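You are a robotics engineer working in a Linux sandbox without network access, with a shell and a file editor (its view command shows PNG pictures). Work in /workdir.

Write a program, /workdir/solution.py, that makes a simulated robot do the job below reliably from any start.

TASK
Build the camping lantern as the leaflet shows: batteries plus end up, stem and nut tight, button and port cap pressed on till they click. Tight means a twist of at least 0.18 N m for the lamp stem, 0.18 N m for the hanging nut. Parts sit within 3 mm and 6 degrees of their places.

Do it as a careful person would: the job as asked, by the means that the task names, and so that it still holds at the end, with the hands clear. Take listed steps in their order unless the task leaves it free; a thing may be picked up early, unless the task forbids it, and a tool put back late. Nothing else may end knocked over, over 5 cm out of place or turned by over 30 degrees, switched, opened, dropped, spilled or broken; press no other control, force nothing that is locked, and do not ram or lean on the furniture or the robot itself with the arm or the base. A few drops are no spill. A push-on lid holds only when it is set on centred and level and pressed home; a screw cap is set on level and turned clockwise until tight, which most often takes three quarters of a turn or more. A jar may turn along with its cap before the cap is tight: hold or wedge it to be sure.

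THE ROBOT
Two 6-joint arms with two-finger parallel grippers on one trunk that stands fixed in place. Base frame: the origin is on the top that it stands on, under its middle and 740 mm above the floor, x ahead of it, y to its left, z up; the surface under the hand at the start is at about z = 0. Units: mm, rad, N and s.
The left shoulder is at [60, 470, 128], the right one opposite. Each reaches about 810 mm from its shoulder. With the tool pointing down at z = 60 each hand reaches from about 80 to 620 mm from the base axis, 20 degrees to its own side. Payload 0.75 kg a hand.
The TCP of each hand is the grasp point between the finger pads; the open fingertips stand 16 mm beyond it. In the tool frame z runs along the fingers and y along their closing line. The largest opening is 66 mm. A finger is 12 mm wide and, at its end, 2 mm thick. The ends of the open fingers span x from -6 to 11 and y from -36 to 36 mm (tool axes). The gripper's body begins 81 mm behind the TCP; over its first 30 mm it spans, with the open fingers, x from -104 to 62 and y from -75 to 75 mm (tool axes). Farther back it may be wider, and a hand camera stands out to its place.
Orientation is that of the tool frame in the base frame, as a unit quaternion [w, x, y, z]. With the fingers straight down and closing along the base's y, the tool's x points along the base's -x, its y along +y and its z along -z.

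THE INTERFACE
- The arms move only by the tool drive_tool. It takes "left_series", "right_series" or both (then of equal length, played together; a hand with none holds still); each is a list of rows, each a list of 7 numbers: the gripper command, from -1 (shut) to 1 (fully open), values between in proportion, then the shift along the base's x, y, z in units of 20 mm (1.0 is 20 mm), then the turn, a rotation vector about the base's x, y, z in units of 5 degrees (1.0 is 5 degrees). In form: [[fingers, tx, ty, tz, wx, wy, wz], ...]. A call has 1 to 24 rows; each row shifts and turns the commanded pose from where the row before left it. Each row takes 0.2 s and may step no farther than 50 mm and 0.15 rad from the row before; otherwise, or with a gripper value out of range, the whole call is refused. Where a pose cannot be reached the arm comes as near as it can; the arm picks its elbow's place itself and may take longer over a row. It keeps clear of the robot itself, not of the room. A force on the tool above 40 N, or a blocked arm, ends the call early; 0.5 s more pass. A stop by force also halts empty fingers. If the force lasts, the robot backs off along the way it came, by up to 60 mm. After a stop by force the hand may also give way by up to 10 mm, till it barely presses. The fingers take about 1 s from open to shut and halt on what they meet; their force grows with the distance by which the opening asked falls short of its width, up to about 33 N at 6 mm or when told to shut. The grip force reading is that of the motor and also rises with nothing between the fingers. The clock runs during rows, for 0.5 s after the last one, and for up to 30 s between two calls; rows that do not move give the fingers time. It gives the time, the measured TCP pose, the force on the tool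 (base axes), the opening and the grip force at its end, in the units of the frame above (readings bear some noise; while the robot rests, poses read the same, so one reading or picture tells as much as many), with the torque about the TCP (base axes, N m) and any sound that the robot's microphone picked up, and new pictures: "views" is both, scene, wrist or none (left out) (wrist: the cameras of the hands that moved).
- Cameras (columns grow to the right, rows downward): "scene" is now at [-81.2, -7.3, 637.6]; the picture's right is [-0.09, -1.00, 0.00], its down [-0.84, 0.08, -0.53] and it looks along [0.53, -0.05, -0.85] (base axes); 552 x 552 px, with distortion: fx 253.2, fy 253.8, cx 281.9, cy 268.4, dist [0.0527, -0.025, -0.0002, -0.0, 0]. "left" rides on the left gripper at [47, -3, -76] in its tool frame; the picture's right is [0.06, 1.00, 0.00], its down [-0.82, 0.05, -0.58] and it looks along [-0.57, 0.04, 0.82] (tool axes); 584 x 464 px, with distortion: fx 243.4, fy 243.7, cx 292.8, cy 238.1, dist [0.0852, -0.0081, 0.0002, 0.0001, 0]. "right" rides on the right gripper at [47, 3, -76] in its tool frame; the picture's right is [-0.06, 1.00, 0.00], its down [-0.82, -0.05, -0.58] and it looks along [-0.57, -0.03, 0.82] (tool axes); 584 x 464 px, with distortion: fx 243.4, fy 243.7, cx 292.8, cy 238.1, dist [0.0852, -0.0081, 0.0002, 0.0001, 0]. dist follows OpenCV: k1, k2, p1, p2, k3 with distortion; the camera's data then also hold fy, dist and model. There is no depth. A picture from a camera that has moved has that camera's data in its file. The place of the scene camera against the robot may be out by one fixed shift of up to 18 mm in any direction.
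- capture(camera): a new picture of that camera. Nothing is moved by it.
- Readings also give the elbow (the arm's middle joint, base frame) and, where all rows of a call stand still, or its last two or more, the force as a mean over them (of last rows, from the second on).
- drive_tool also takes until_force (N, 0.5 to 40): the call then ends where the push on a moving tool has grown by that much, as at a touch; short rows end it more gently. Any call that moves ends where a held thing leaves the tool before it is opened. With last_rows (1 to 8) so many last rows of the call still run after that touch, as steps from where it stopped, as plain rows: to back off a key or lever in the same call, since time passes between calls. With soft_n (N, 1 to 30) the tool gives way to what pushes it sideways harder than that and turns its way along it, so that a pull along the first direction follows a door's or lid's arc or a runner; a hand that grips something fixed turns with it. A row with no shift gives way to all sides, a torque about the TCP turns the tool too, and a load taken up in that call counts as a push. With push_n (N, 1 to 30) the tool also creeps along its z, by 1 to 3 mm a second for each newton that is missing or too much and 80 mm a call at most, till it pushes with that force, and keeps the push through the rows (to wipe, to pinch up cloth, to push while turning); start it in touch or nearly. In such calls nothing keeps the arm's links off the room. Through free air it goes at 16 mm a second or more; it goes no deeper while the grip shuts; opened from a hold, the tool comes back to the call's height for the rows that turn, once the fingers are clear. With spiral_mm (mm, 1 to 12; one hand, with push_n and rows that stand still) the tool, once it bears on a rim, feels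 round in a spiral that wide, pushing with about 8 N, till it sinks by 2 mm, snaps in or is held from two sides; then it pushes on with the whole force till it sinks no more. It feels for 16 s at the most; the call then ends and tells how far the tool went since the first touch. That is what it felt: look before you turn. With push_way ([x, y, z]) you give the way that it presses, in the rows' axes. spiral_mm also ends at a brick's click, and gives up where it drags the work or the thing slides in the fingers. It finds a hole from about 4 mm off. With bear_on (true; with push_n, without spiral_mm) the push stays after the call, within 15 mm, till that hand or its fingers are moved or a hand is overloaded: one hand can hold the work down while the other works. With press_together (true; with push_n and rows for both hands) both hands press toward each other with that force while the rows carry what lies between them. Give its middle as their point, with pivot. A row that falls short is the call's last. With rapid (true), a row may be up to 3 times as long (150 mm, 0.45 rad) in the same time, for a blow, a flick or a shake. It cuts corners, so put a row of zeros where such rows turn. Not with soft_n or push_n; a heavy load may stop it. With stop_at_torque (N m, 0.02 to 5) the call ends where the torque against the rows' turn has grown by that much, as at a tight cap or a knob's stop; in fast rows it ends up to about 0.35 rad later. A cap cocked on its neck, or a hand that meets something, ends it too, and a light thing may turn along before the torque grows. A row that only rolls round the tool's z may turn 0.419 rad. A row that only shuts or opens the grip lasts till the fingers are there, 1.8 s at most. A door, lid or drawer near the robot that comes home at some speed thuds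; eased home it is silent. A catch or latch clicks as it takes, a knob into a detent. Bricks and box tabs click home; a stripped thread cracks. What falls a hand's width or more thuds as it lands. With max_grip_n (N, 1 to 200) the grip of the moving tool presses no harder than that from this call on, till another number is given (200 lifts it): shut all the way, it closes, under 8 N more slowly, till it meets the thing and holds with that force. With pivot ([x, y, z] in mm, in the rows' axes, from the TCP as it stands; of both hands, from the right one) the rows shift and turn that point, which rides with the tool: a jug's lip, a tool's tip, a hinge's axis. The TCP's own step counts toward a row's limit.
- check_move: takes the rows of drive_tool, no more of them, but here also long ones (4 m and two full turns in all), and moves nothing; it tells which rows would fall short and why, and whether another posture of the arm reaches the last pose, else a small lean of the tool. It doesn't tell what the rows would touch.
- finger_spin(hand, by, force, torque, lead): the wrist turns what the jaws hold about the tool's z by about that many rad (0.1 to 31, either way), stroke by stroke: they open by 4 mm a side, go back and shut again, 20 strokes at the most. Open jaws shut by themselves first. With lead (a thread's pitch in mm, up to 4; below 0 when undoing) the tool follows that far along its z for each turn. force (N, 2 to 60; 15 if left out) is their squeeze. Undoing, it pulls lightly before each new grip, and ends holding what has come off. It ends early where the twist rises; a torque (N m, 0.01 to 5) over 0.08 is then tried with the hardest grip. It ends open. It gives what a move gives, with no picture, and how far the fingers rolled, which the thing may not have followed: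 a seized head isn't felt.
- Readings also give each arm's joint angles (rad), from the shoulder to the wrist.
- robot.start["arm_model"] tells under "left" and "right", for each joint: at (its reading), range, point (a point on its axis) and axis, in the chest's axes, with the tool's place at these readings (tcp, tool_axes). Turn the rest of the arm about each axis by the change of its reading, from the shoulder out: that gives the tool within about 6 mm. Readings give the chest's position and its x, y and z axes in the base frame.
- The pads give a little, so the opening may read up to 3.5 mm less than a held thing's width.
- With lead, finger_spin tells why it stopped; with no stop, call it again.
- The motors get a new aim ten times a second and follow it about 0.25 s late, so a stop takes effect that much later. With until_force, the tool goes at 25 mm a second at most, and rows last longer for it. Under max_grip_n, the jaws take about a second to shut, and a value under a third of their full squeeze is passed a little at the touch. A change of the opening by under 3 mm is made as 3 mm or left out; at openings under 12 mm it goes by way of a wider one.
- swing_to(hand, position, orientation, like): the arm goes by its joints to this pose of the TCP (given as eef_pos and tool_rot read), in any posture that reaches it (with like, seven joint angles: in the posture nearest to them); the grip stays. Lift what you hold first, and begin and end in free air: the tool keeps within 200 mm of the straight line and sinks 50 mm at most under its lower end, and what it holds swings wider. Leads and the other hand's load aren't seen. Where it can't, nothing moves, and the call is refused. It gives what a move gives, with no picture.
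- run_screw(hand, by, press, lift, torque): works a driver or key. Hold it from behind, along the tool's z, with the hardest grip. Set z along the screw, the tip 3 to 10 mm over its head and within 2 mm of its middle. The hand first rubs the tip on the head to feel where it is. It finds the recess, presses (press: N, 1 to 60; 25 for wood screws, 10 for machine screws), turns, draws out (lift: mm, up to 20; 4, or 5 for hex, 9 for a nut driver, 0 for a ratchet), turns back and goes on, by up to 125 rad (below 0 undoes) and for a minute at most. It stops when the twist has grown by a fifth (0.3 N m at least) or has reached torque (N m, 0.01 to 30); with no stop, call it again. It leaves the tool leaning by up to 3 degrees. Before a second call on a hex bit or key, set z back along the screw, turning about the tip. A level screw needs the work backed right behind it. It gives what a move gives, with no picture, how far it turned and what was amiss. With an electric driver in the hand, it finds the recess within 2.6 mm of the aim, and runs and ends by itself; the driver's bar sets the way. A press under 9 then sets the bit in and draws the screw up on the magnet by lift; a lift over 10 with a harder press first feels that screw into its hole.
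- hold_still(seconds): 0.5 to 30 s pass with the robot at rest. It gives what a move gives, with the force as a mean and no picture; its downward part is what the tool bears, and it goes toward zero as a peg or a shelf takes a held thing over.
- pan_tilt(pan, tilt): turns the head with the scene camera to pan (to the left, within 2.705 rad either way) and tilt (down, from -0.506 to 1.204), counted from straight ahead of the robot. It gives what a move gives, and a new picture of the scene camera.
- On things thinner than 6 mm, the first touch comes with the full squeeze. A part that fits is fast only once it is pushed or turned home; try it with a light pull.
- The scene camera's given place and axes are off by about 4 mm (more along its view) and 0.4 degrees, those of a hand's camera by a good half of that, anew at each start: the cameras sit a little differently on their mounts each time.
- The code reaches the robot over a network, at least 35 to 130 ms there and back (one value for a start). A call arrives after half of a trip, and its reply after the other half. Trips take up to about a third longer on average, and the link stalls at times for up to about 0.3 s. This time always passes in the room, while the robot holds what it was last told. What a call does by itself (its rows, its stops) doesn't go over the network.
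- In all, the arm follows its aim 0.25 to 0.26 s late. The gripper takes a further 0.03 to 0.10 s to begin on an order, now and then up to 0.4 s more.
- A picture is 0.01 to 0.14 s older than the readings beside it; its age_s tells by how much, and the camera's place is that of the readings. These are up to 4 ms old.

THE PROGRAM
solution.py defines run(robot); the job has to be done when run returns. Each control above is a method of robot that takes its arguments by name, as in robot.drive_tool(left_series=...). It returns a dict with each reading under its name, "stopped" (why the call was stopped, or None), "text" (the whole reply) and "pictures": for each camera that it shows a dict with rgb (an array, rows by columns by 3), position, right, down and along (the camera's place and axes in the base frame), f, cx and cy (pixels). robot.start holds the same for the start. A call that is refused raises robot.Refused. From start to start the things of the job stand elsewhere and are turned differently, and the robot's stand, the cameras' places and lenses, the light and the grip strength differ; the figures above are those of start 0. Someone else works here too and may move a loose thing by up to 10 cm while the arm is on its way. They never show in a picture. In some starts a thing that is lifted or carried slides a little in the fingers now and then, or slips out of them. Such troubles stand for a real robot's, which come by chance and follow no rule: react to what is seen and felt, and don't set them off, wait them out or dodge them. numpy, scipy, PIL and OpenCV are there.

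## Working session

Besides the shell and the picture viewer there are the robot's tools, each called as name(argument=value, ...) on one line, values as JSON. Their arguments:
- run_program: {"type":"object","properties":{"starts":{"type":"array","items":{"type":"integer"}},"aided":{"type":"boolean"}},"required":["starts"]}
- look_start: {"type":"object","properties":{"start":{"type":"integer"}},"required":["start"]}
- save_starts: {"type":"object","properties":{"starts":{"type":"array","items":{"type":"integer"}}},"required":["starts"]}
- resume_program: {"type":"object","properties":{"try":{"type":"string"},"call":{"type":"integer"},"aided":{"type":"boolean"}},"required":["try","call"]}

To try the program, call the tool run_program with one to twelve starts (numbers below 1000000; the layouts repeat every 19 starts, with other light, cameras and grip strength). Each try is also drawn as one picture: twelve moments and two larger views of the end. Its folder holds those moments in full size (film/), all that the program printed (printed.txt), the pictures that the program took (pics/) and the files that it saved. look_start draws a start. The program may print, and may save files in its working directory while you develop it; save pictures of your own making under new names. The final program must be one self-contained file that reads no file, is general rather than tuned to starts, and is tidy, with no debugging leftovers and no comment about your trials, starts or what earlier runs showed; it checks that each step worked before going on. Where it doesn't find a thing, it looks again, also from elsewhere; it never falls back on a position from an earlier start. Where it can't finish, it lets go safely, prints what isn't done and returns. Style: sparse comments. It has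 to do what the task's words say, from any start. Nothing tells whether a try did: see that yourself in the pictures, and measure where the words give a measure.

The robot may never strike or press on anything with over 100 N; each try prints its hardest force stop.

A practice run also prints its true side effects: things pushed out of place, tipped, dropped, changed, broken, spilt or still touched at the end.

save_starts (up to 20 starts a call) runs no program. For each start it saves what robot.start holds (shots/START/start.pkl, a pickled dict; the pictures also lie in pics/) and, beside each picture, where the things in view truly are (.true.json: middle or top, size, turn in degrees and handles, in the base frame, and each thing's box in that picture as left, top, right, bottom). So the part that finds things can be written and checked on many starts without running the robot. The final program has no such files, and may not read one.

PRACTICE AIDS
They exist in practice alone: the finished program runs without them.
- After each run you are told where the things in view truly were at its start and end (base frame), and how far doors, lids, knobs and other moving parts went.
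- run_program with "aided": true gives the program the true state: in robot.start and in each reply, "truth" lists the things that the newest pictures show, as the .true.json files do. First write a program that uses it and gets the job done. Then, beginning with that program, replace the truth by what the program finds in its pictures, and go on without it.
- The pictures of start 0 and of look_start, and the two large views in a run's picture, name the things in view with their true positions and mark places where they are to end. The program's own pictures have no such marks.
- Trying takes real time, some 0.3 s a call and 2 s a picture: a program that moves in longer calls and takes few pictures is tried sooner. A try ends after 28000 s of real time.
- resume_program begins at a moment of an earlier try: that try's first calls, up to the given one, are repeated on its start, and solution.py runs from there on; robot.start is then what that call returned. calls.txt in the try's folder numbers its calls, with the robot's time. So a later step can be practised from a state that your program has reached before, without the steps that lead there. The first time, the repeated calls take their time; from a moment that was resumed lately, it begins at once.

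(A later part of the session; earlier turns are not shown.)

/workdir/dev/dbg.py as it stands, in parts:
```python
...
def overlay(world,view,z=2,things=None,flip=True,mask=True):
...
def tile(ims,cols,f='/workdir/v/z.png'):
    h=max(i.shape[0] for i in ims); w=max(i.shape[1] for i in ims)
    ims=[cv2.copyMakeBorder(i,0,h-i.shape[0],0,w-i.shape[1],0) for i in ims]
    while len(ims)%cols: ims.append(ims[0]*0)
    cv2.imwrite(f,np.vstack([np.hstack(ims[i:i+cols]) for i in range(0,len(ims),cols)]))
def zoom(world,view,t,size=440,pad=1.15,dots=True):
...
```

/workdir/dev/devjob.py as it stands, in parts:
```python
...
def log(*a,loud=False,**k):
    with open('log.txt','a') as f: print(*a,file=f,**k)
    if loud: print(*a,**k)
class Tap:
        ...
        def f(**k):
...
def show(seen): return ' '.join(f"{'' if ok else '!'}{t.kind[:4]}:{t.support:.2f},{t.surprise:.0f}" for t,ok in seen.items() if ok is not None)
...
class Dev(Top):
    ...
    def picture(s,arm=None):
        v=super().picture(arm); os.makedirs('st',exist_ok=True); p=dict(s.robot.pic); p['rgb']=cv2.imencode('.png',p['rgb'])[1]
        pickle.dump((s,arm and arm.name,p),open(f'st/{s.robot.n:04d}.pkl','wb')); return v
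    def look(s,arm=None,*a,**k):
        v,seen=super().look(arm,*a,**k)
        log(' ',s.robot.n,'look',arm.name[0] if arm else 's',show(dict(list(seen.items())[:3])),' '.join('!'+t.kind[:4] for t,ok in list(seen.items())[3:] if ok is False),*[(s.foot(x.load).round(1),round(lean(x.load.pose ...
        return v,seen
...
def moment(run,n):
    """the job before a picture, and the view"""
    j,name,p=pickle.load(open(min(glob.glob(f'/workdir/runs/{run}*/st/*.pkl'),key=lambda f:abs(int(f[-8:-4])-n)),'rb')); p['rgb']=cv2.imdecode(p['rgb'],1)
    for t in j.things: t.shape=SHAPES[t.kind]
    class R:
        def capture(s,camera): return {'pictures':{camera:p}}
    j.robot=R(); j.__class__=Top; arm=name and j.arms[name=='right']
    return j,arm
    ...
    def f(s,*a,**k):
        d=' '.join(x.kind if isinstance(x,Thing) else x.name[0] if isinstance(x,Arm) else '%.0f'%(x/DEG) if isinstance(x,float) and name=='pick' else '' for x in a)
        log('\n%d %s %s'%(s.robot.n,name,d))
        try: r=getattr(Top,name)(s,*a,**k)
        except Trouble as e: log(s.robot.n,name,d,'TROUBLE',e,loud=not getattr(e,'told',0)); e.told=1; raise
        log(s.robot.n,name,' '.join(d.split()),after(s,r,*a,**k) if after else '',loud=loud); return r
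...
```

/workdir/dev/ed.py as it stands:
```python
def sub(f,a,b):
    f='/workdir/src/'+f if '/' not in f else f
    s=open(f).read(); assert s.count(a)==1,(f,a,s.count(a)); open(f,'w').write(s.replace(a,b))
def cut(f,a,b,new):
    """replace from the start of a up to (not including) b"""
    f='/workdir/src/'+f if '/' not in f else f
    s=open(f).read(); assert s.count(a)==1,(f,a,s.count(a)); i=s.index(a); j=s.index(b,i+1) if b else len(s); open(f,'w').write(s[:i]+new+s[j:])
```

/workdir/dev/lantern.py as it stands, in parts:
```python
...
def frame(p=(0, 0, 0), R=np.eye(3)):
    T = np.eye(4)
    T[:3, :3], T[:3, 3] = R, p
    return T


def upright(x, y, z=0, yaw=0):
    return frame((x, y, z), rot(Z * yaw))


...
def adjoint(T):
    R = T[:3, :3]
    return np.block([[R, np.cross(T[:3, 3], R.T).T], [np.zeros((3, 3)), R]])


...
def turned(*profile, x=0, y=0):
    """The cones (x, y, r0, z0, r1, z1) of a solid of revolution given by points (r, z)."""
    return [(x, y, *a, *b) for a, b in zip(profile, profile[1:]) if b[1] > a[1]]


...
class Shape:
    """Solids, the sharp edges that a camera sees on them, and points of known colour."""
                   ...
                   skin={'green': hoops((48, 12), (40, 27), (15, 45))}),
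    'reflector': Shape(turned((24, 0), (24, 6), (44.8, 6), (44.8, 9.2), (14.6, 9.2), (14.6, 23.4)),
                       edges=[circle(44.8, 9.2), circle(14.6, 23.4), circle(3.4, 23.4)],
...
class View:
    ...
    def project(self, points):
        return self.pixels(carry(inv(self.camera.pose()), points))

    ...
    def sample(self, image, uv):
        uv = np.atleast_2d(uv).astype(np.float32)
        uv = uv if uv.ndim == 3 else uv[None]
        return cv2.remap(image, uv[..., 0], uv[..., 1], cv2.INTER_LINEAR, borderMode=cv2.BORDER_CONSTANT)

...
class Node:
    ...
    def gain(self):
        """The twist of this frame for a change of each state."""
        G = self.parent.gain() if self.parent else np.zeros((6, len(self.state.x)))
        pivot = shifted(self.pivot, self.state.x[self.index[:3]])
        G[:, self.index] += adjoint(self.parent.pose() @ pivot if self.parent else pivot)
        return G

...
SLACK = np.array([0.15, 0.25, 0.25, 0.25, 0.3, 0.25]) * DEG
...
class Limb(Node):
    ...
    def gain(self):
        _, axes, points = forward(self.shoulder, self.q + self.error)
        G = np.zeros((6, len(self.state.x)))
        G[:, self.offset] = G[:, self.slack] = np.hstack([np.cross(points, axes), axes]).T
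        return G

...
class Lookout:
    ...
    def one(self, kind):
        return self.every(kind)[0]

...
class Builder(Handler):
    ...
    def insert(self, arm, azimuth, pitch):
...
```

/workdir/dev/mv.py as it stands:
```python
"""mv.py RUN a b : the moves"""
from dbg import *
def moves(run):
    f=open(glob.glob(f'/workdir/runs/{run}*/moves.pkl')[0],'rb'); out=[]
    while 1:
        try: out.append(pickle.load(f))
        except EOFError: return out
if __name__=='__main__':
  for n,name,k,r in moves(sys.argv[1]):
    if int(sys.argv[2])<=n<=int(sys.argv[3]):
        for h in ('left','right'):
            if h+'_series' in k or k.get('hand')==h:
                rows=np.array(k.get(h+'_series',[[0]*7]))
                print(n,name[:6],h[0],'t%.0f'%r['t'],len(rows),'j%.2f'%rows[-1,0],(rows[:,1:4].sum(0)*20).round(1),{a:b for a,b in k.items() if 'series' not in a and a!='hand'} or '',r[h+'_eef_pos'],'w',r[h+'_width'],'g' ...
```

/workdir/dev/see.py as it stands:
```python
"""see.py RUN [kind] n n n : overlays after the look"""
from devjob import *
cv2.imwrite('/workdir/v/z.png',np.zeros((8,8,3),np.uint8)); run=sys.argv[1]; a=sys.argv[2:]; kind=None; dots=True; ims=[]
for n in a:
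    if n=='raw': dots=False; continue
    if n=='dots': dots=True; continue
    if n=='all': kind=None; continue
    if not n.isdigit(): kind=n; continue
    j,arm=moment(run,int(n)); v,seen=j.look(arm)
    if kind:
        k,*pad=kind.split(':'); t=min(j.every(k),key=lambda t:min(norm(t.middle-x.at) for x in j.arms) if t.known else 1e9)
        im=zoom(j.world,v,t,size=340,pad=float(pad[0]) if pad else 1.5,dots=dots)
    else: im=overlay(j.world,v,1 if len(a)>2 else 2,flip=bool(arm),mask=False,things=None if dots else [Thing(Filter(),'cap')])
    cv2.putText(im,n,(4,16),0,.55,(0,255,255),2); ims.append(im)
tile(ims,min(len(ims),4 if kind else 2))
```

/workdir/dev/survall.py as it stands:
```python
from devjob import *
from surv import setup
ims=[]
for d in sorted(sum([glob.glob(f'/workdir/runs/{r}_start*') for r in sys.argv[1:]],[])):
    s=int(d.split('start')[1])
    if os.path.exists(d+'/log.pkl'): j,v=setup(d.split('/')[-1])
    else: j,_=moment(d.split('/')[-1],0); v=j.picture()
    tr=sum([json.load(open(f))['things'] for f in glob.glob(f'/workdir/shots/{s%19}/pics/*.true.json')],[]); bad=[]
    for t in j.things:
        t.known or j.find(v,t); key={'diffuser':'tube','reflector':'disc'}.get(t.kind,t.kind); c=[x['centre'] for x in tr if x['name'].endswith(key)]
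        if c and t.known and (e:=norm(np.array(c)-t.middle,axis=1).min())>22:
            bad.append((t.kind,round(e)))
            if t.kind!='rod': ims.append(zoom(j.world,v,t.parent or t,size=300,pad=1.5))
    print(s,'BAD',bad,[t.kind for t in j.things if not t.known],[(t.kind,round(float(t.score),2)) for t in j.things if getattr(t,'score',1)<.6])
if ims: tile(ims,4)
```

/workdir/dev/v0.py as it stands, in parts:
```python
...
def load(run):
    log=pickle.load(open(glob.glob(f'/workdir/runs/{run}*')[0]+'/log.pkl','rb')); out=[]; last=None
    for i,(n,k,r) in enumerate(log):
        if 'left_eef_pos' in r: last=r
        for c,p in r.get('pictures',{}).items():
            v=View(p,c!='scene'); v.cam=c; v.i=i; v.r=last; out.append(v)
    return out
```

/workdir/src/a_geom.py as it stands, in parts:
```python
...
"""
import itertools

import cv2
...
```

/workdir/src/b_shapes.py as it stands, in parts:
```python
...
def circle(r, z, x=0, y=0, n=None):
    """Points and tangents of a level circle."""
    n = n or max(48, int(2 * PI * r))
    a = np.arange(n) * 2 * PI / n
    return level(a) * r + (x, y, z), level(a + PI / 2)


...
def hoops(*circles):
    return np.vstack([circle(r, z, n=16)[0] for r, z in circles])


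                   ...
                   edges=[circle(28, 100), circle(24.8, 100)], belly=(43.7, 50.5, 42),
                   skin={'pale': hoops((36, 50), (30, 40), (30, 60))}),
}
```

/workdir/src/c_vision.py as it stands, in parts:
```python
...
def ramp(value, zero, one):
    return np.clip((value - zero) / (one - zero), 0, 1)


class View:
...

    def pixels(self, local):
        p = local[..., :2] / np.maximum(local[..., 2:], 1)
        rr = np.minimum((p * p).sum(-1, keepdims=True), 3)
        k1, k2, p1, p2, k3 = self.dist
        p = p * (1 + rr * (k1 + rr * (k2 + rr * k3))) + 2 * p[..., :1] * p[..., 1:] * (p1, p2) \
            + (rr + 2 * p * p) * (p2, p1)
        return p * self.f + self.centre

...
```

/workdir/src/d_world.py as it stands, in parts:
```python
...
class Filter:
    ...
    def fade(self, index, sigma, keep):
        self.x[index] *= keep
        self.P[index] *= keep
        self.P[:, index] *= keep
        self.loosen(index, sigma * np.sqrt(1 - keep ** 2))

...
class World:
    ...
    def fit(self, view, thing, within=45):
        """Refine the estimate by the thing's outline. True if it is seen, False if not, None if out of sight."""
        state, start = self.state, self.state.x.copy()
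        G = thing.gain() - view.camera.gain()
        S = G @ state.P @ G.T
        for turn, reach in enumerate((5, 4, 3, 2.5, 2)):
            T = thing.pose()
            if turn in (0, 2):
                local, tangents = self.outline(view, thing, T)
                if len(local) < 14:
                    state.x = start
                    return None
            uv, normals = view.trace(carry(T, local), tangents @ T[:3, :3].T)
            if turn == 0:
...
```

```bash
cd /workdir/dev; python mv.py 022_start20 96 112 T; python mv.py 022_start20 122 139; python see.py 022_start20 seal:1.6 116 118 120 140 globe:1.3 241 243 251 253
```

```text
96 drive_ l t172 4 j-1.00 [ 1.4  0.3 -9.1]  [200.6, 2.4, 168.2] w 24.9 g 22.7 F [1.5, -7.4, 14.4] T [0.55, -0.05, 0.01]  
97 drive_ l t174 4 j-1.00 [-0.1 -0.3 -6. ]  [200.3, 2.7, 168.0] w 24.9 g 22.6 F [0.8, -4.1, 18.3] T [0.51, 0.0, -0.01]  
98 drive_ l t175 4 j-1.00 [ 0.4 -1.7  0.6]  [200.4, 2.5, 168.0] w 24.9 g 22.3 F [-5.7, 19.5, 6.6] T [-0.3, -0.07, 0.02]  
99 drive_ l t176 1 j-1.00 [0.  0.  8.3]  [200.7, 2.1, 168.1] w 24.9 g 22.7 F [-5.8, 20.8, -2.6] T [-0.35, -0.04, -0.01]  
102 drive_ r t182 24 j-1.00 [-20.5  -1.1  15.2]  [137.6, -72.0, 113.2] w 0.0 g 24.4 F [-0.6, 2.0, -6.4] T [-0.04, -0.15, -0.03]  
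103 drive_ r t184 4 j-1.00 [  1.   -3.6 -44.1]  [138.4, -70.5, 81.4] w 0.0 g 24.3 F [-1.1, 0.8, 4.6] T [-0.01, -0.1, -0.22]  
104 drive_ r t186 5 j-1.00 [ 12.9  23.  -19.8]  [149.4, -51.4, 57.3] w 0.0 g 23.8 F [-0.4, -7.4, 4.0] T [-0.07, 0.24, 0.07]  
105 drive_ r t187 4 j-1.00 [ 0.6  0.4 -1.6]  [150.1, -50.6, 56.2] w 0.0 g 24.0 F [-0.4, -2.5, 3.1] T [-0.04, 0.28, 0.09]  
106 drive_ r t189 8 j-1.00 [0. 0. 0.] {'push_n': 12, 'push_way': [0, 0, -1], 'bear_on': True} [152.8, -45.2, 51.4] w 0.0 g 23.8 F [-0.1, -6.9, 14.1] T [-0.02, 0.09, 0.06]  
107 finger l t218 1 j0.00 [0 0 0] {'by': 12, 'force': 20, 'torque': 0.26, 'lead': 1.5} [201.5, -0.5, 165.9] w 24.9 g 19.0 F [-2.4, 11.6, -0.3] T [-0.25, 0.19, 0.06] the arm has no room for the strokes 
109 drive_ r t220 6 j-1.00 [-15.5 -22.5  40.4]  [137.2, -71.2, 74.5] w 0.0 g 23.8 F [1.4, 9.8, -5.9] T [0.02, 0.16, 0.24]  
110 drive_ l t222 6 j-0.25 [-0.2  0.5 40. ]  [200.0, 0.1, 207.0] w 24.6 g 0.1 F [-5.2, 18.5, -7.3] T [-0.27, -0.13, 0.0]  
122 drive_ r t239 4 j1.00 [ 0.1  0.3 -0.7]  [443.5, -168.5, 18.6] w 65.8 g 0.2 F [-4.9, -2.4, 4.4]  
123 drive_ r t240 4 j1.00 [2.8 1.6 2.3]  [443.9, -168.3, 18.7] w 65.5 g 0.0 F [-8.3, -6.6, 4.0]  
124 drive_ r t242 4 j1.00 [0.5 0.2 0.1]  [446.1, -168.2, 20.4] w 65.5 g 0.0 F [-4.2, -3.0, 4.1]  
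125 drive_ r t243 4 j1.00 [-1.2  0.2 -1.2]  [445.3, -168.1, 18.8] w 65.5 g 0.2 F [-6.7, -4.4, 6.1]  
126 drive_ r t247 9 j0.64 [0. 0. 0.] {'max_grip_n': 3} [444.9, -166.5, 18.7] w 52.9 g 1.1 F [-6.1, -4.9, 4.2]  
127 drive_ r t251 18 j1.00 [-1.4 -4.5 49.3]  [446.5, -168.2, 70.6] w 66.1 g 0.1 F [0.6, 0.3, 3.3]  
129 drive_ r t253 5 j1.00 [ -4.    2.9 -36.9]  [442.8, -167.0, 33.8] w 66.1 g 0.1 F [0.9, 0.4, 4.8]  
131 drive_ r t255 6 j1.00 [ 5.8 -0.1 -7.8]  [444.1, -167.6, 23.5] w 66.1 g 0.0 F [-2.8, -1.3, 4.7]  
133 drive_ r t257 4 j1.00 [-0.9  0.4 -4. ]  [443.8, -168.4, 19.1] w 66.1 g 0.0 F [-3.6, -3.2, 4.0]  
134 drive_ r t258 4 j1.00 [ 0.2  0.4 -0.2]  [443.6, -168.5, 18.8] w 66.1 g 0.0 F [-3.2, -2.6, 2.7]  
135 drive_ r t260 4 j1.00 [0.1 1.4 0.8]  [443.4, -167.2, 19.3] w 66.1 g 0.1 F [-5.4, -3.6, 5.6]  
136 drive_ r t261 4 j1.00 [ 0.5 -0.4 -0.3]  [443.1, -167.0, 18.9] w 66.1 g 0.0 F [-6.4, -3.4, 3.9]  
137 drive_ r t262 4 j1.00 [ 1.2 -1.2 -0. ]  [444.4, -167.8, 18.9] w 66.1 g 0.0 F [-6.2, -4.5, 5.1]  
138 drive_ r t266 9 j0.64 [0. 0. 0.] {'max_grip_n': 3} [444.8, -167.6, 18.9] w 53.8 g 1.2 F [-3.8, -1.0, 4.2]  
139 drive_ r t268 7 j0.64 [-0.   0.2 67.2]  [445.7, -168.2, 73.2] w 53.5 g 0.1 F [2.3, 0.5, -5.9]  
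```

View /workdir/v/z.png

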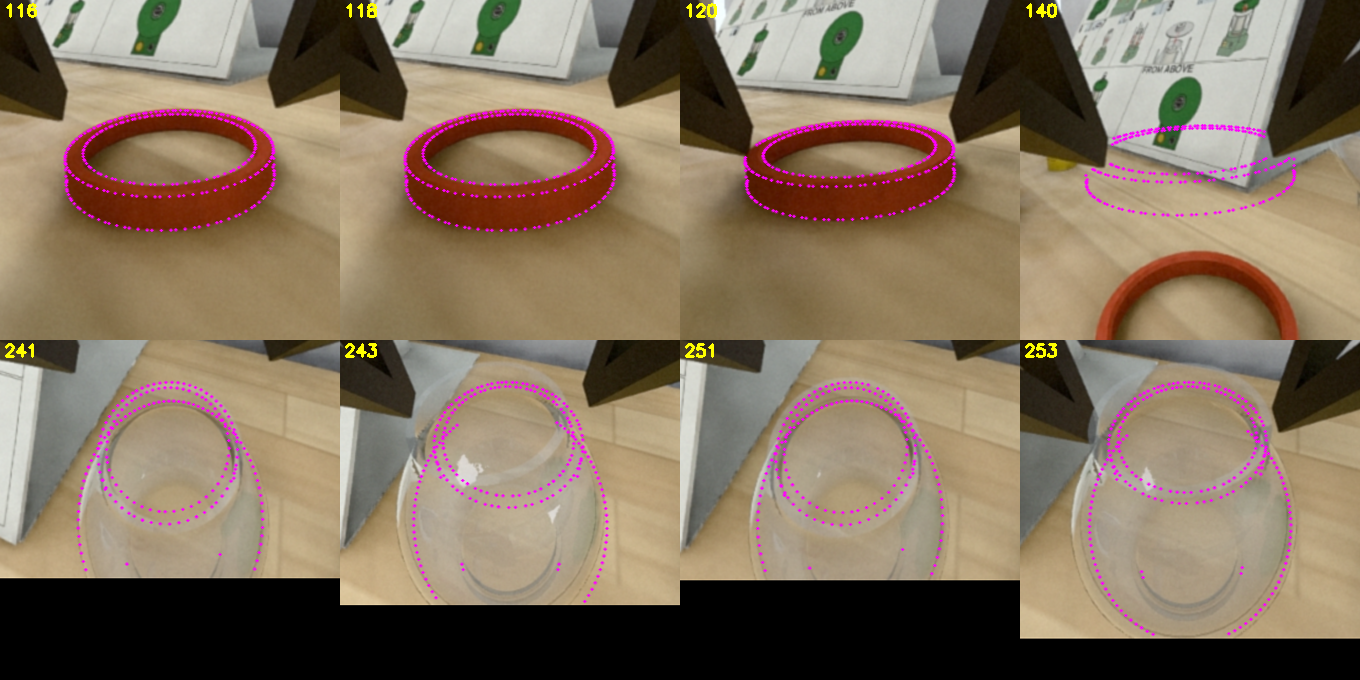

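```bash
cd /workdir/dev; grep -n "look l" ../runs/022_start20/log.txt | awk '{print $2}' | tr '\n' ' '; cat > /tmp/g.py <<'E'
import sys; sys.path.insert(0,'/workdir/dev')
from devjob import *
ims=[]
for n in (241,243):
    j,arm=moment('022_start20',n); g=j.one('globe'); print(g.at); v=j.picture(arm); g.put(None,upright(572,-185),np.zeros(6))
    ims.append(zoom(j.world,v,g,size=450,pad=1.15,dots=False)); 
    if n==243: ims.append(zoom(j.world,v,g,size=450,pad=1.15))
for n in (64,67,172):
    j,arm=moment('022_start20',n); v,_=j.look(arm); ims.append(zoom(j.world,v,j.one('cover'),size=450,pad=1.0,dots=n==67))
tile(ims,3)
E
python /tmp/g.py
```

```text
10 12 15 29 31 33 37 41 46 63 67 70 72 74 82 85 88 100 108 111 146 161 171 175 177 179 181 190 194 204 233 237 [ 578.64 -190.34    0.  ]
[ 572.58 -188.09    0.  ]
```

View /workdir/v/z.png

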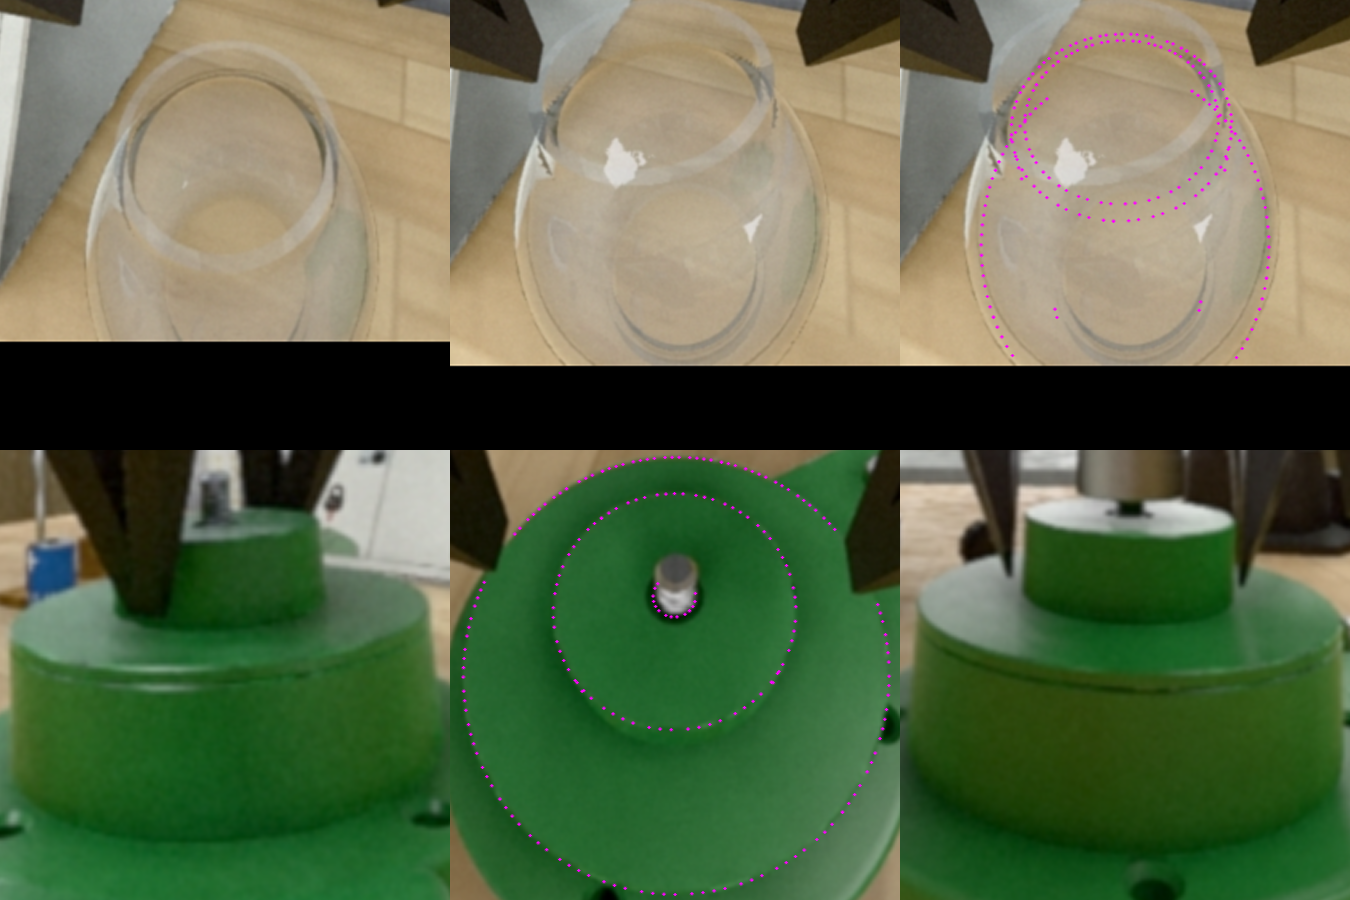

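```bash
cd /workdir/dev; cat > /tmp/g.py <<'E'
import sys; sys.path.insert(0,'/workdir/dev')
from devjob import *
ims=[]
for n in (116,192,241,243):
    j,arm=moment('022_start20',n); arm=j.arms[1]; s=j.world.state
    print(n,(s.x[arm.offset]/DEG),np.sqrt(np.diag(s.P)[arm.offset])/DEG,s.x[arm.slack]/DEG, 'sig',np.sqrt(np.diag((G:=adjoint(frame(-arm.at))@arm.gain())@s.P@G.T))[:3],arm.at-arm.reading[:3,3])
j,arm=moment('022_start20',241); print([(t.kind,t.at.round()) for t in j.things if t.kind in('hood','seal','globe','reflector','base')])
g=j.one('globe'); v=j.picture(arm); ims.append(overlay(j.world,v,1,mask=False)); g.put(None,upright(572,-185),np.zeros(6)); j.one('hood').put(None,upright(597,-352),np.zeros(6))
ims.append(overlay(j.world,v,1,mask=False))
tile(ims,2)
E
python /tmp/g.py; sed -n '/^112 install stem/,$p' ../runs/022_start20/log.txt | cut -c1-260 | grep -v '^$' | head -70
```

```text
116 [ 0.51 -0.34  0.7  -1.94  0.1  -3.21] [0.11 0.16 0.19 0.15 0.16 0.16] [-0.04  0.01 -0.14 -0.04 -0.11 -0.05] sig [1.31 1.31 1.78] [-6.88  1.72 -1.62]
192 [ 0.37 -0.27  0.57 -1.87  0.16 -3.28] [0.08 0.13 0.14 0.13 0.13 0.14] [ 0.    0.06 -0.08 -0.07  0.14  0.02] sig [1.45 0.96 2.14] [-7.86 -1.86 -4.56]
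241 [ 0.39 -0.27  0.56 -1.87  0.16 -3.27] [0.08 0.13 0.14 0.12 0.13 0.14] [ 0.    0.01 -0.01 -0.02  0.02  0.02] sig [1.53 1.85 3.18] [-1.15 -3.11 -1.22]
243 [ 0.37 -0.4   0.51 -1.88  0.19 -3.33] [0.08 0.12 0.14 0.12 0.12 0.14] [-0.01 -0.87 -0.33 -0.1   0.26 -0.28] sig [0.82 1.04 1.36] [-0.59 -3.21 11.26]
[('base', array([199.,   0.,   0.])), ('hood', array([ 596., -356.,   -0.])), ('reflector', array([370., -11.,   0.])), ('seal', array([200.,  -1.,  71.])), ('globe', array([ 579., -190.,    0.]))]
112 install stem [ 0.7 -0.  92.1] tilt 1.3
112 install seal
112 pick r seal 54 50
  115 look r seal:0.84,1 !leaf:0.32,12 !refl
  117 look r seal:0.71,1 leaf:0.66,4 
  119 look r seal:0.65,0 leaf:0.68,2 
126 pick r seal 54 50 TROUBLE the seal is not in the grip
126 install seal TROUBLE the seal is not in the grip
126 install seal
126 pick r seal 54 50
  128 look r seal:0.86,1 leaf:0.58,1 !refl
  130 look r seal:0.76,1 leaf:0.66,1 
  132 look r seal:0.70,2 leaf:0.67,1 
138 pick r seal 54 50 w53.8
  140 look r !seal:0.20,12 !refl (array([290.4,  44.3,  53.7]), 0.6, False, 53.5)
140 post l  
142 post l 
  145 look r stem:0.91,2 !seal (array([  0.7,  -0.3, 246. ]), 0.2, False, 53.5)
  146 look l base:0.61,2 cove:0.79,0  (array([  1. ,  -0.3, 246.1]), 0.2, None, 53.5)
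146 lower r     
(-0.0 -2.2 236.1 F3)(-0.7 0.2 225.0 F5)(-1.2 0.4 214.1 F5)(-0.7 0.7 201.1 F5)(-0.7 -1.1 189.1 F5)(-0.3 -1.0 176.7 F5)(-0.1 0.6 165.4 F4)(1.6 0.0 153.3 F5)(-0.6 0.1 141.0 F5)(-1.0 -1.2 129.4 F5)(1.3 -0.7 116.5 F5)(0.2 1.6 105.8 F5)(-0.2 0.9 97.6 F4)159 lower r 
  160 look r base:0.84,0 cove:0.70,4 stem:0.46,0 !seal (array([ 0.2,  0.9, 96.9]), 0.2, False, 53.5)
  161 look l base:0.63,1 !cove:0.79,0 !seal (array([ 0.2,  0.9, 96.9]), 0.2, False, 53.5)
161 lower r     
(-1.7 -2.2 93.8 F4)(1.3 -2.3 90.8 F2)(2.1 -0.2 89.1 F4)(-0.8 -1.1 85.6 F2)(0.5 0.1 84.2 F3)166 lower r True
166 lower r     
(-0.5 2.1 80.4 F4)(0.2 -0.3 74.4 F4)(1.4 -0.5 71.5 F1)169 lower r True
  170 look r base:0.77,1 cove:0.68,5 stem:0.52,0 !seal (array([ 1.3, -0.4, 70.9]), 0.6, False, 53.5)
  171 look l base:0.61,0 cove:0.73,0 !seal (array([ 1.3, -0.5, 70.9]), 0.6, False, 53.5)
171 release r base
172 release r base 
  174 look r cove:0.73,0 !stem:0.45,0 !seal
  175 look l base:0.61,0 !cove:0.78,0 !seal
175 install seal [ 1.2 -0.5 70.6] tilt 0.5
175 install diffuser
175 pick l diffuser -78 10
  177 look l diff:0.88,1 base:0.79,1 cove:0.72,0 !seal
  179 look l diff:0.84,0 base:0.82,0 cove:0.78,0 !seal
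  181 look l diff:0.84,1 base:0.75,1 cove:0.84,0 !seal
188 pick l diffuser -78 10 w34.4
  190 look l diff:0.79,1 base:0.78,2 cove:0.73,0 !seal (array([-243.5,  123.8,   56.8]), 0.6, True, 34.4)
190 post r  
191 post r 
  194 look l base:0.87,0 cove:0.46,0 stem:0.65,0 !seal (array([  3.3,  -4.8, 245.8]), 0.9, True, 34.4)
  195 look r cove:0.82,0 stem:0.71,1 !seal (array([  3. ,  -5.1, 246. ]), 0.9, True, 34.4)
195 lower l     
(2.5 -0.6 229.6 F15)(0.6 1.7 218.5 F13)(-0.9 -0.7 205.6 F12)(0.2 1.1 193.3 F10)(0.7 0.4 182.3 F8)(0.9 0.3 178.6 F9)(-0.4 1.1 178.7 F-1)(0.5 0.4 176.2 F8)203 lower l True
  204 look l base:0.78,0 cove:0.51,0 !seal (array([  0.2,   0.4, 175.9]), 0.1, True, 34.4)
  205 look r cove:0.80,0 stem:0.75,0 !seal (array([  0.2,   0.4, 175.6]), 0.2, True, 34.4)
205 lower l     
(0.2 -0.1 172.2 F8)(0.4 -1.1 169.2 F8)(-0.1 -0.8 168.6 F7)(-0.3 -0.8 165.0 F8)(-1.3 -0.2 164.5 F7)210 lower l True
210 lower l     
(-1.5 0.4 160.3 F6)(-0.4 -0.3 153.9 F6)(0.0 -0.4 147.0 F6)(-1.2 1.1 140.7 F2)(-0.3 0.7 136.0 F5)(0.7 -0.3 130.9 F4)(-0.9 1.0 122.5 F5)(-0.1 -0.0 118.6 F5)(-0.4 0.3 110.7 F4)(0.7 -0.8 106.7 F4)(-0.1 0.9 101.7 F5)(0.8 -0.2 97.9 F4)(0.1 0.2 92.2 F5)(-1.1 -1.3 87.
  233 look l base:0.73,1 !cove:0.43,1 stem:0.54,1 !diff !seal (array([-0.6,  0.4, 80.6]), 0.3, False, 34.4)
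  234 look r cove:0.73,1 stem:0.61,0 !seal (array([-0.6,  0.4, 80.6]), 0.3, True, 34.4)
234 release l base
235 release l base 
  237 look l base:0.59,9 cove:0.49,1 stem:0.67,6 !diff !seal
  238 look r cove:0.50,1 stem:0.51,0 !seal
238 install diffuser [-0.3  1.1 80.9] tilt 0.1
238 install globe
238 pick r globe 28 20
  241 look r glob:0.35,22 leaf:0.58,12 !hood:0.14,0 
  243 look r !glob:0.20,25 leaf:0.54,1 
243 pick r globe 28 20 TROUBLE the globe is not where it was
243 install globe TROUBLE the globe is not where it was
243 park l
245 park l 
245 park r
246 park r 
```

View /workdir/v/z.png

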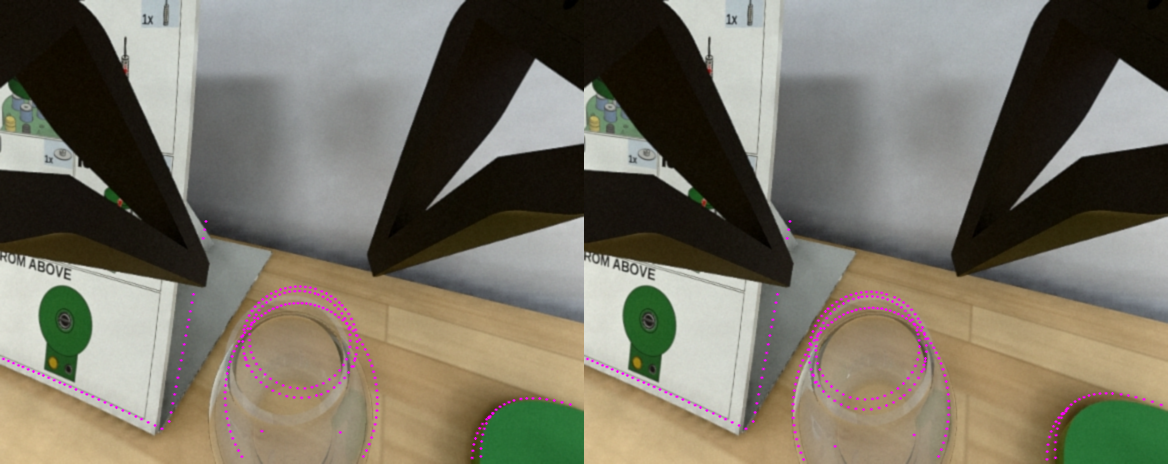

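```bash
cd /workdir/dev; python - <<'E'
import json,glob
for t in json.load(open('/workdir/shots/1/pics/000_scene.true.json'))['things']:
    if 'batt' not in t['name'] or 'cover' in t['name']: print({k:v for k,v in t.items() if k in('name','size')})
E
cat > /tmp/g.py <<'E'
import sys; sys.path.insert(0,'/workdir/dev')
from devjob import *
ims=[]
for n in (241,243):
    j,arm=moment('022_start20',n); g=j.one('globe'); v=j.picture(arm); g.put(None,upright(572,-185),np.zeros(6)); rgb=v.rgb.copy()
    for m in ((np.log(rgb[...,2]/rgb[...,0])+.7)*400,(rgb[...,2]-70)*2.5,(rgb.mean(2)-100)*3):
        v.rgb=cv2.merge([m]*3); ims.append(zoom(j.world,v,g,size=400,pad=1.15,dots=False)[:330])
tile(ims,3)
E
python /tmp/g.py
```

```text
{'name': 'lantern base', 'size': [128.0, 168.0, 100.0]}
{'name': 'guard rod', 'size': [6.0, 6.0, 160.0]}
{'name': 'guard rod', 'size': [6.0, 6.0, 160.0]}
{'name': 'guard rod', 'size': [6.0, 6.0, 160.0]}
{'name': 'guard rod', 'size': [6.0, 6.0, 160.0]}
{'name': 'battery cover', 'size': [96.0, 96.0, 46.0]}
{'name': 'diffuser tube', 'size': [36.0, 36.0, 74.0]}
{'name': 'globe seal', 'size': [60.0, 60.0, 8.0]}
{'name': 'lantern globe', 'size': [87.0, 87.0, 100.0]}
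{'name': 'reflector disc', 'size': [90.0, 90.0, 24.0]}
{'name': 'lantern hood', 'size': [128.0, 128.0, 40.0]}
{'name': 'lamp stem', 'size': [26.0, 26.0, 137.0]}
```

View /workdir/v/z.png

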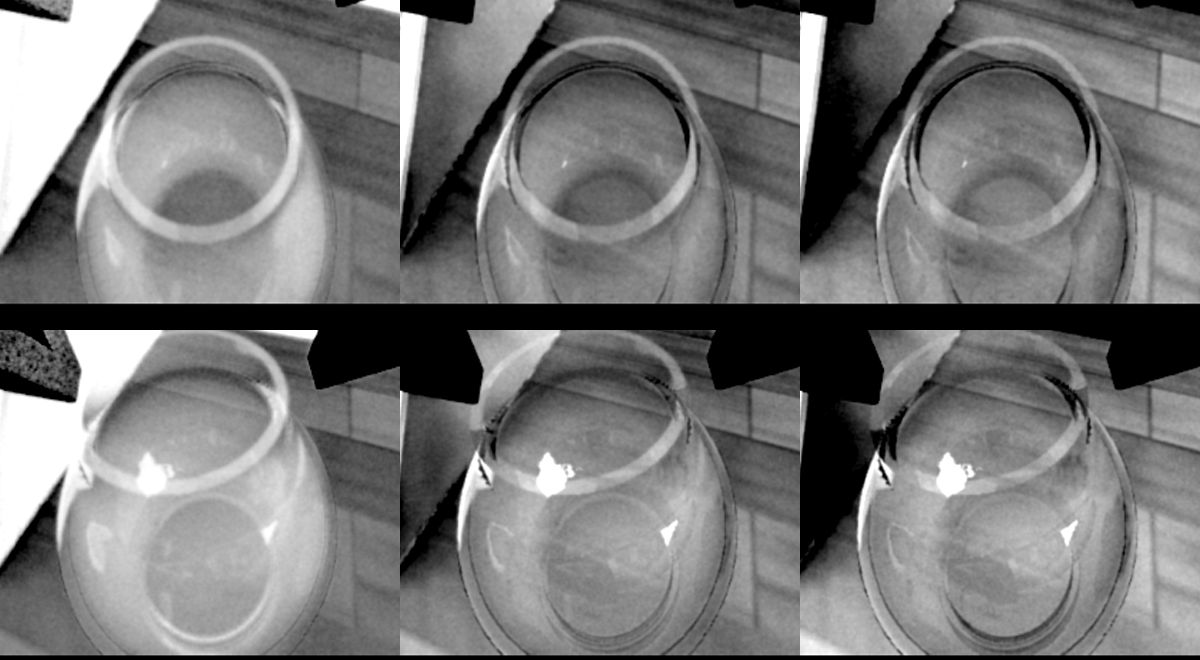

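```bash
cd /workdir && cat > /tmp/e.py <<'E'
import sys; sys.path.insert(0,'/workdir/dev')
from ed import *
sub('a_geom.py',"import itertools\n","import copy\nimport itertools\n")
sub('c_vision.py',"""
    def pixels(self, local):""","""        self.haze = np.log((np.minimum(np.minimum(r, g), b) + 20) / (bright + 20))
        self.colour['rim'] = ramp(cv2.morphologyEx(self.haze, cv2.MORPH_TOPHAT, np.ones((13, 13))), 0.02, 0.06)

    def glassy(self):
        \"\"\"The same view, in which edges are those of the haze that glass lays over what is behind it.\"\"\"
        view = copy.copy(self)
        view.feature = cv2.merge([200 * self.haze] * 3)
        view.slope = [cv2.Sobel(view.feature, -1, 1 - i, i) / 8 for i in (0, 1)]
        return view

    def pixels(self, local):""")
sub('d_world.py',"""        state, start = self.state, self.state.x.copy()
        G = thing.gain() - view.camera.gain()
""","""        state, start = self.state, self.state.x.copy()
        view = view.glassy() if thing.shape.belly else view
        G = thing.gain() - view.camera.gain()
""")
sub('b_shapes.py',"skin={'pale': hoops((36, 50), (30, 40), (30, 60))}","skin={'pale': hoops((36, 50), (30, 40), (30, 60)), 'rim': circle(26.4, 100, n=48)[0]}")
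E
python /tmp/e.py && python build.py && cd dev && cat > /tmp/g.py <<'E'
import sys; sys.path.insert(0,'/workdir/dev')
from devjob import *
ims=[]
j,arm=moment('022_start20',241); g=j.one('globe'); v,s=j.look(arm,g); print(show(s),g.at,g.colour); ims.append(zoom(j.world,v,g,size=450))
j2,a2=moment('022_start20',243); j2.world.state.x[:]=j.world.state.x; j2.world.state.P[:]=j.world.state.P; j2.world.state.fade(a2.slack,SLACK,.9);g=j2.one('globe'); v,s=j2.look(a2,g); print(show(s),g.at,g.colour); ims.append(zoom(j2.world,v,g,size=450))
tile(ims,3)
E
python /tmp/g.py; cp ../v/z.png ../v/y.png; python survall.py 007 022
```

```text
1292 lines
glob:0.37,5 leaf:0.66,5 hood:0.79,19 [ 576.09 -189.59    0.  ] 0.6692503129040984
!glob:0.26,14 leaf:0.58,1 hood:0.80,3 [ 576.05 -189.2     0.  ] 0.5566614011912271
0 BAD [] [] [('nut', 0.59), ('globe', 0.57)]
1 BAD [] [] [('rack', 0.54), ('globe', 0.46)]
2 BAD [('stem', 22), ('rod', 22), ('rod', 23)] [] [('rack', 0.52), ('nut', 0.52), ('globe', 0.56)]
3 BAD [] [] [('diffuser', 0.58), ('globe', 0.51)]
4 BAD [] [] [('rack', 0.55), ('globe', 0.51)]
5 BAD [] [] [('globe', 0.55)]
6 BAD [] ['rack', 'stem', 'rod', 'rod', 'rod', 'rod'] [('stem', 0.34), ('globe', 0.53)]
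7 BAD [] [] [('globe', 0.47)]
8 BAD [] ['globe'] [('diffuser', 0.55), ('globe', 0.15)]
9 BAD [] [] []
20 BAD [] [] [('rack', 0.56), ('globe', 0.44)]
39 BAD [] [] [('rack', 0.53), ('globe', 0.47)]
```

View /workdir/v/y.png

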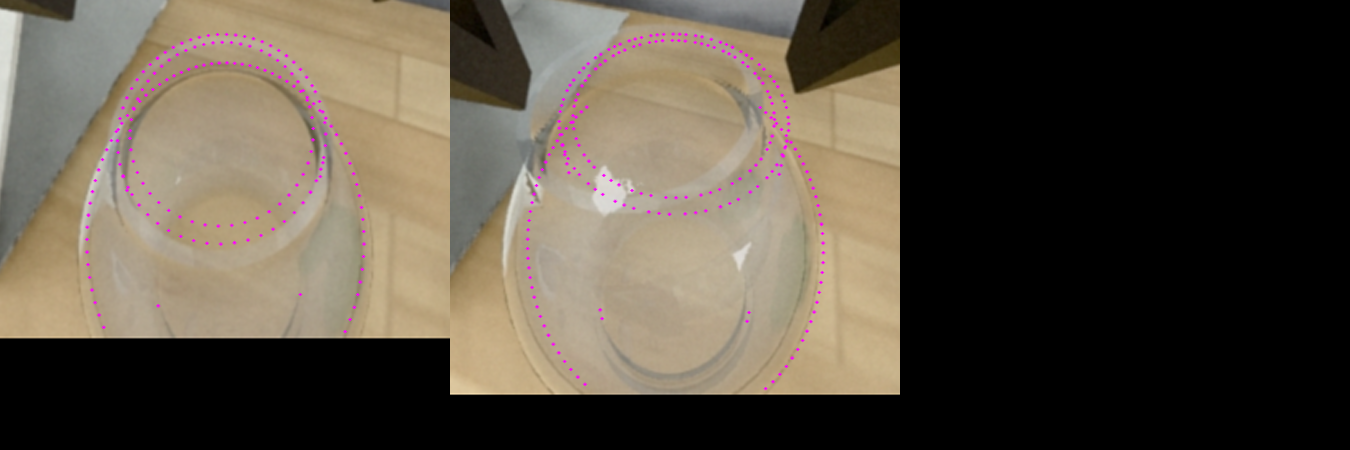

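```bash
cd /workdir/dev && cat > /tmp/g.py <<'E'
import sys; sys.path.insert(0,'/workdir/dev')
from devjob import *
from scipy.optimize import differential_evolution as de
j,arm=moment('022_start20',241); g=j.one('globe'); g.known=False; v,s=j.look(arm); print(show(s),arm.at-arm.reading[:3,3])
j2,a2=moment('022_start20',243); j2.world.state.x[:]=j.world.state.x; v2=j2.picture(a2)
def band(p,w):
    x,y,z,ro,ri=p; f=lambda r:w.sample(w.haze,w.project(circle(r,z,x,y,n=120)[0]))[0]
    return np.clip(f(ro-.5)-f(ro+.5),-.08,.08).mean()+np.clip(f(ri+.5)-f(ri-.5),-.08,.08).mean()
r=de(lambda p:-band(p,v)-band(p,v2),[(560,590),(-200,-175),(90,115),(27,32),(23,28)],seed=1,popsize=25,tol=1e-3); print(r.x,r.fun)
x,y,z,ro,ri=r.x; g.known=True; g.put(None,upright(x,y,z-100),np.zeros(6))
g.shape=Shape(turned((ro, 0), (ro, 14), (38, 29), (43.6, 50), (38, 71), (ro, 86), (ro, 100)),edges=[circle(ro, 100), circle(ri, 100),circle(ri,0),circle(ri,14)], belly=(43.7, 50.5, 42))
tile([zoom(j.world,w,g,size=500) for w in (v,v2)],2)
E
python /tmp/g.py
```

```text
leaf:0.73,12 hood:0.82,5 [ 2.73 -5.29 -6.12]
[ 571.7  -192.01   99.3    28.12   24.96] -0.154827281832695
```

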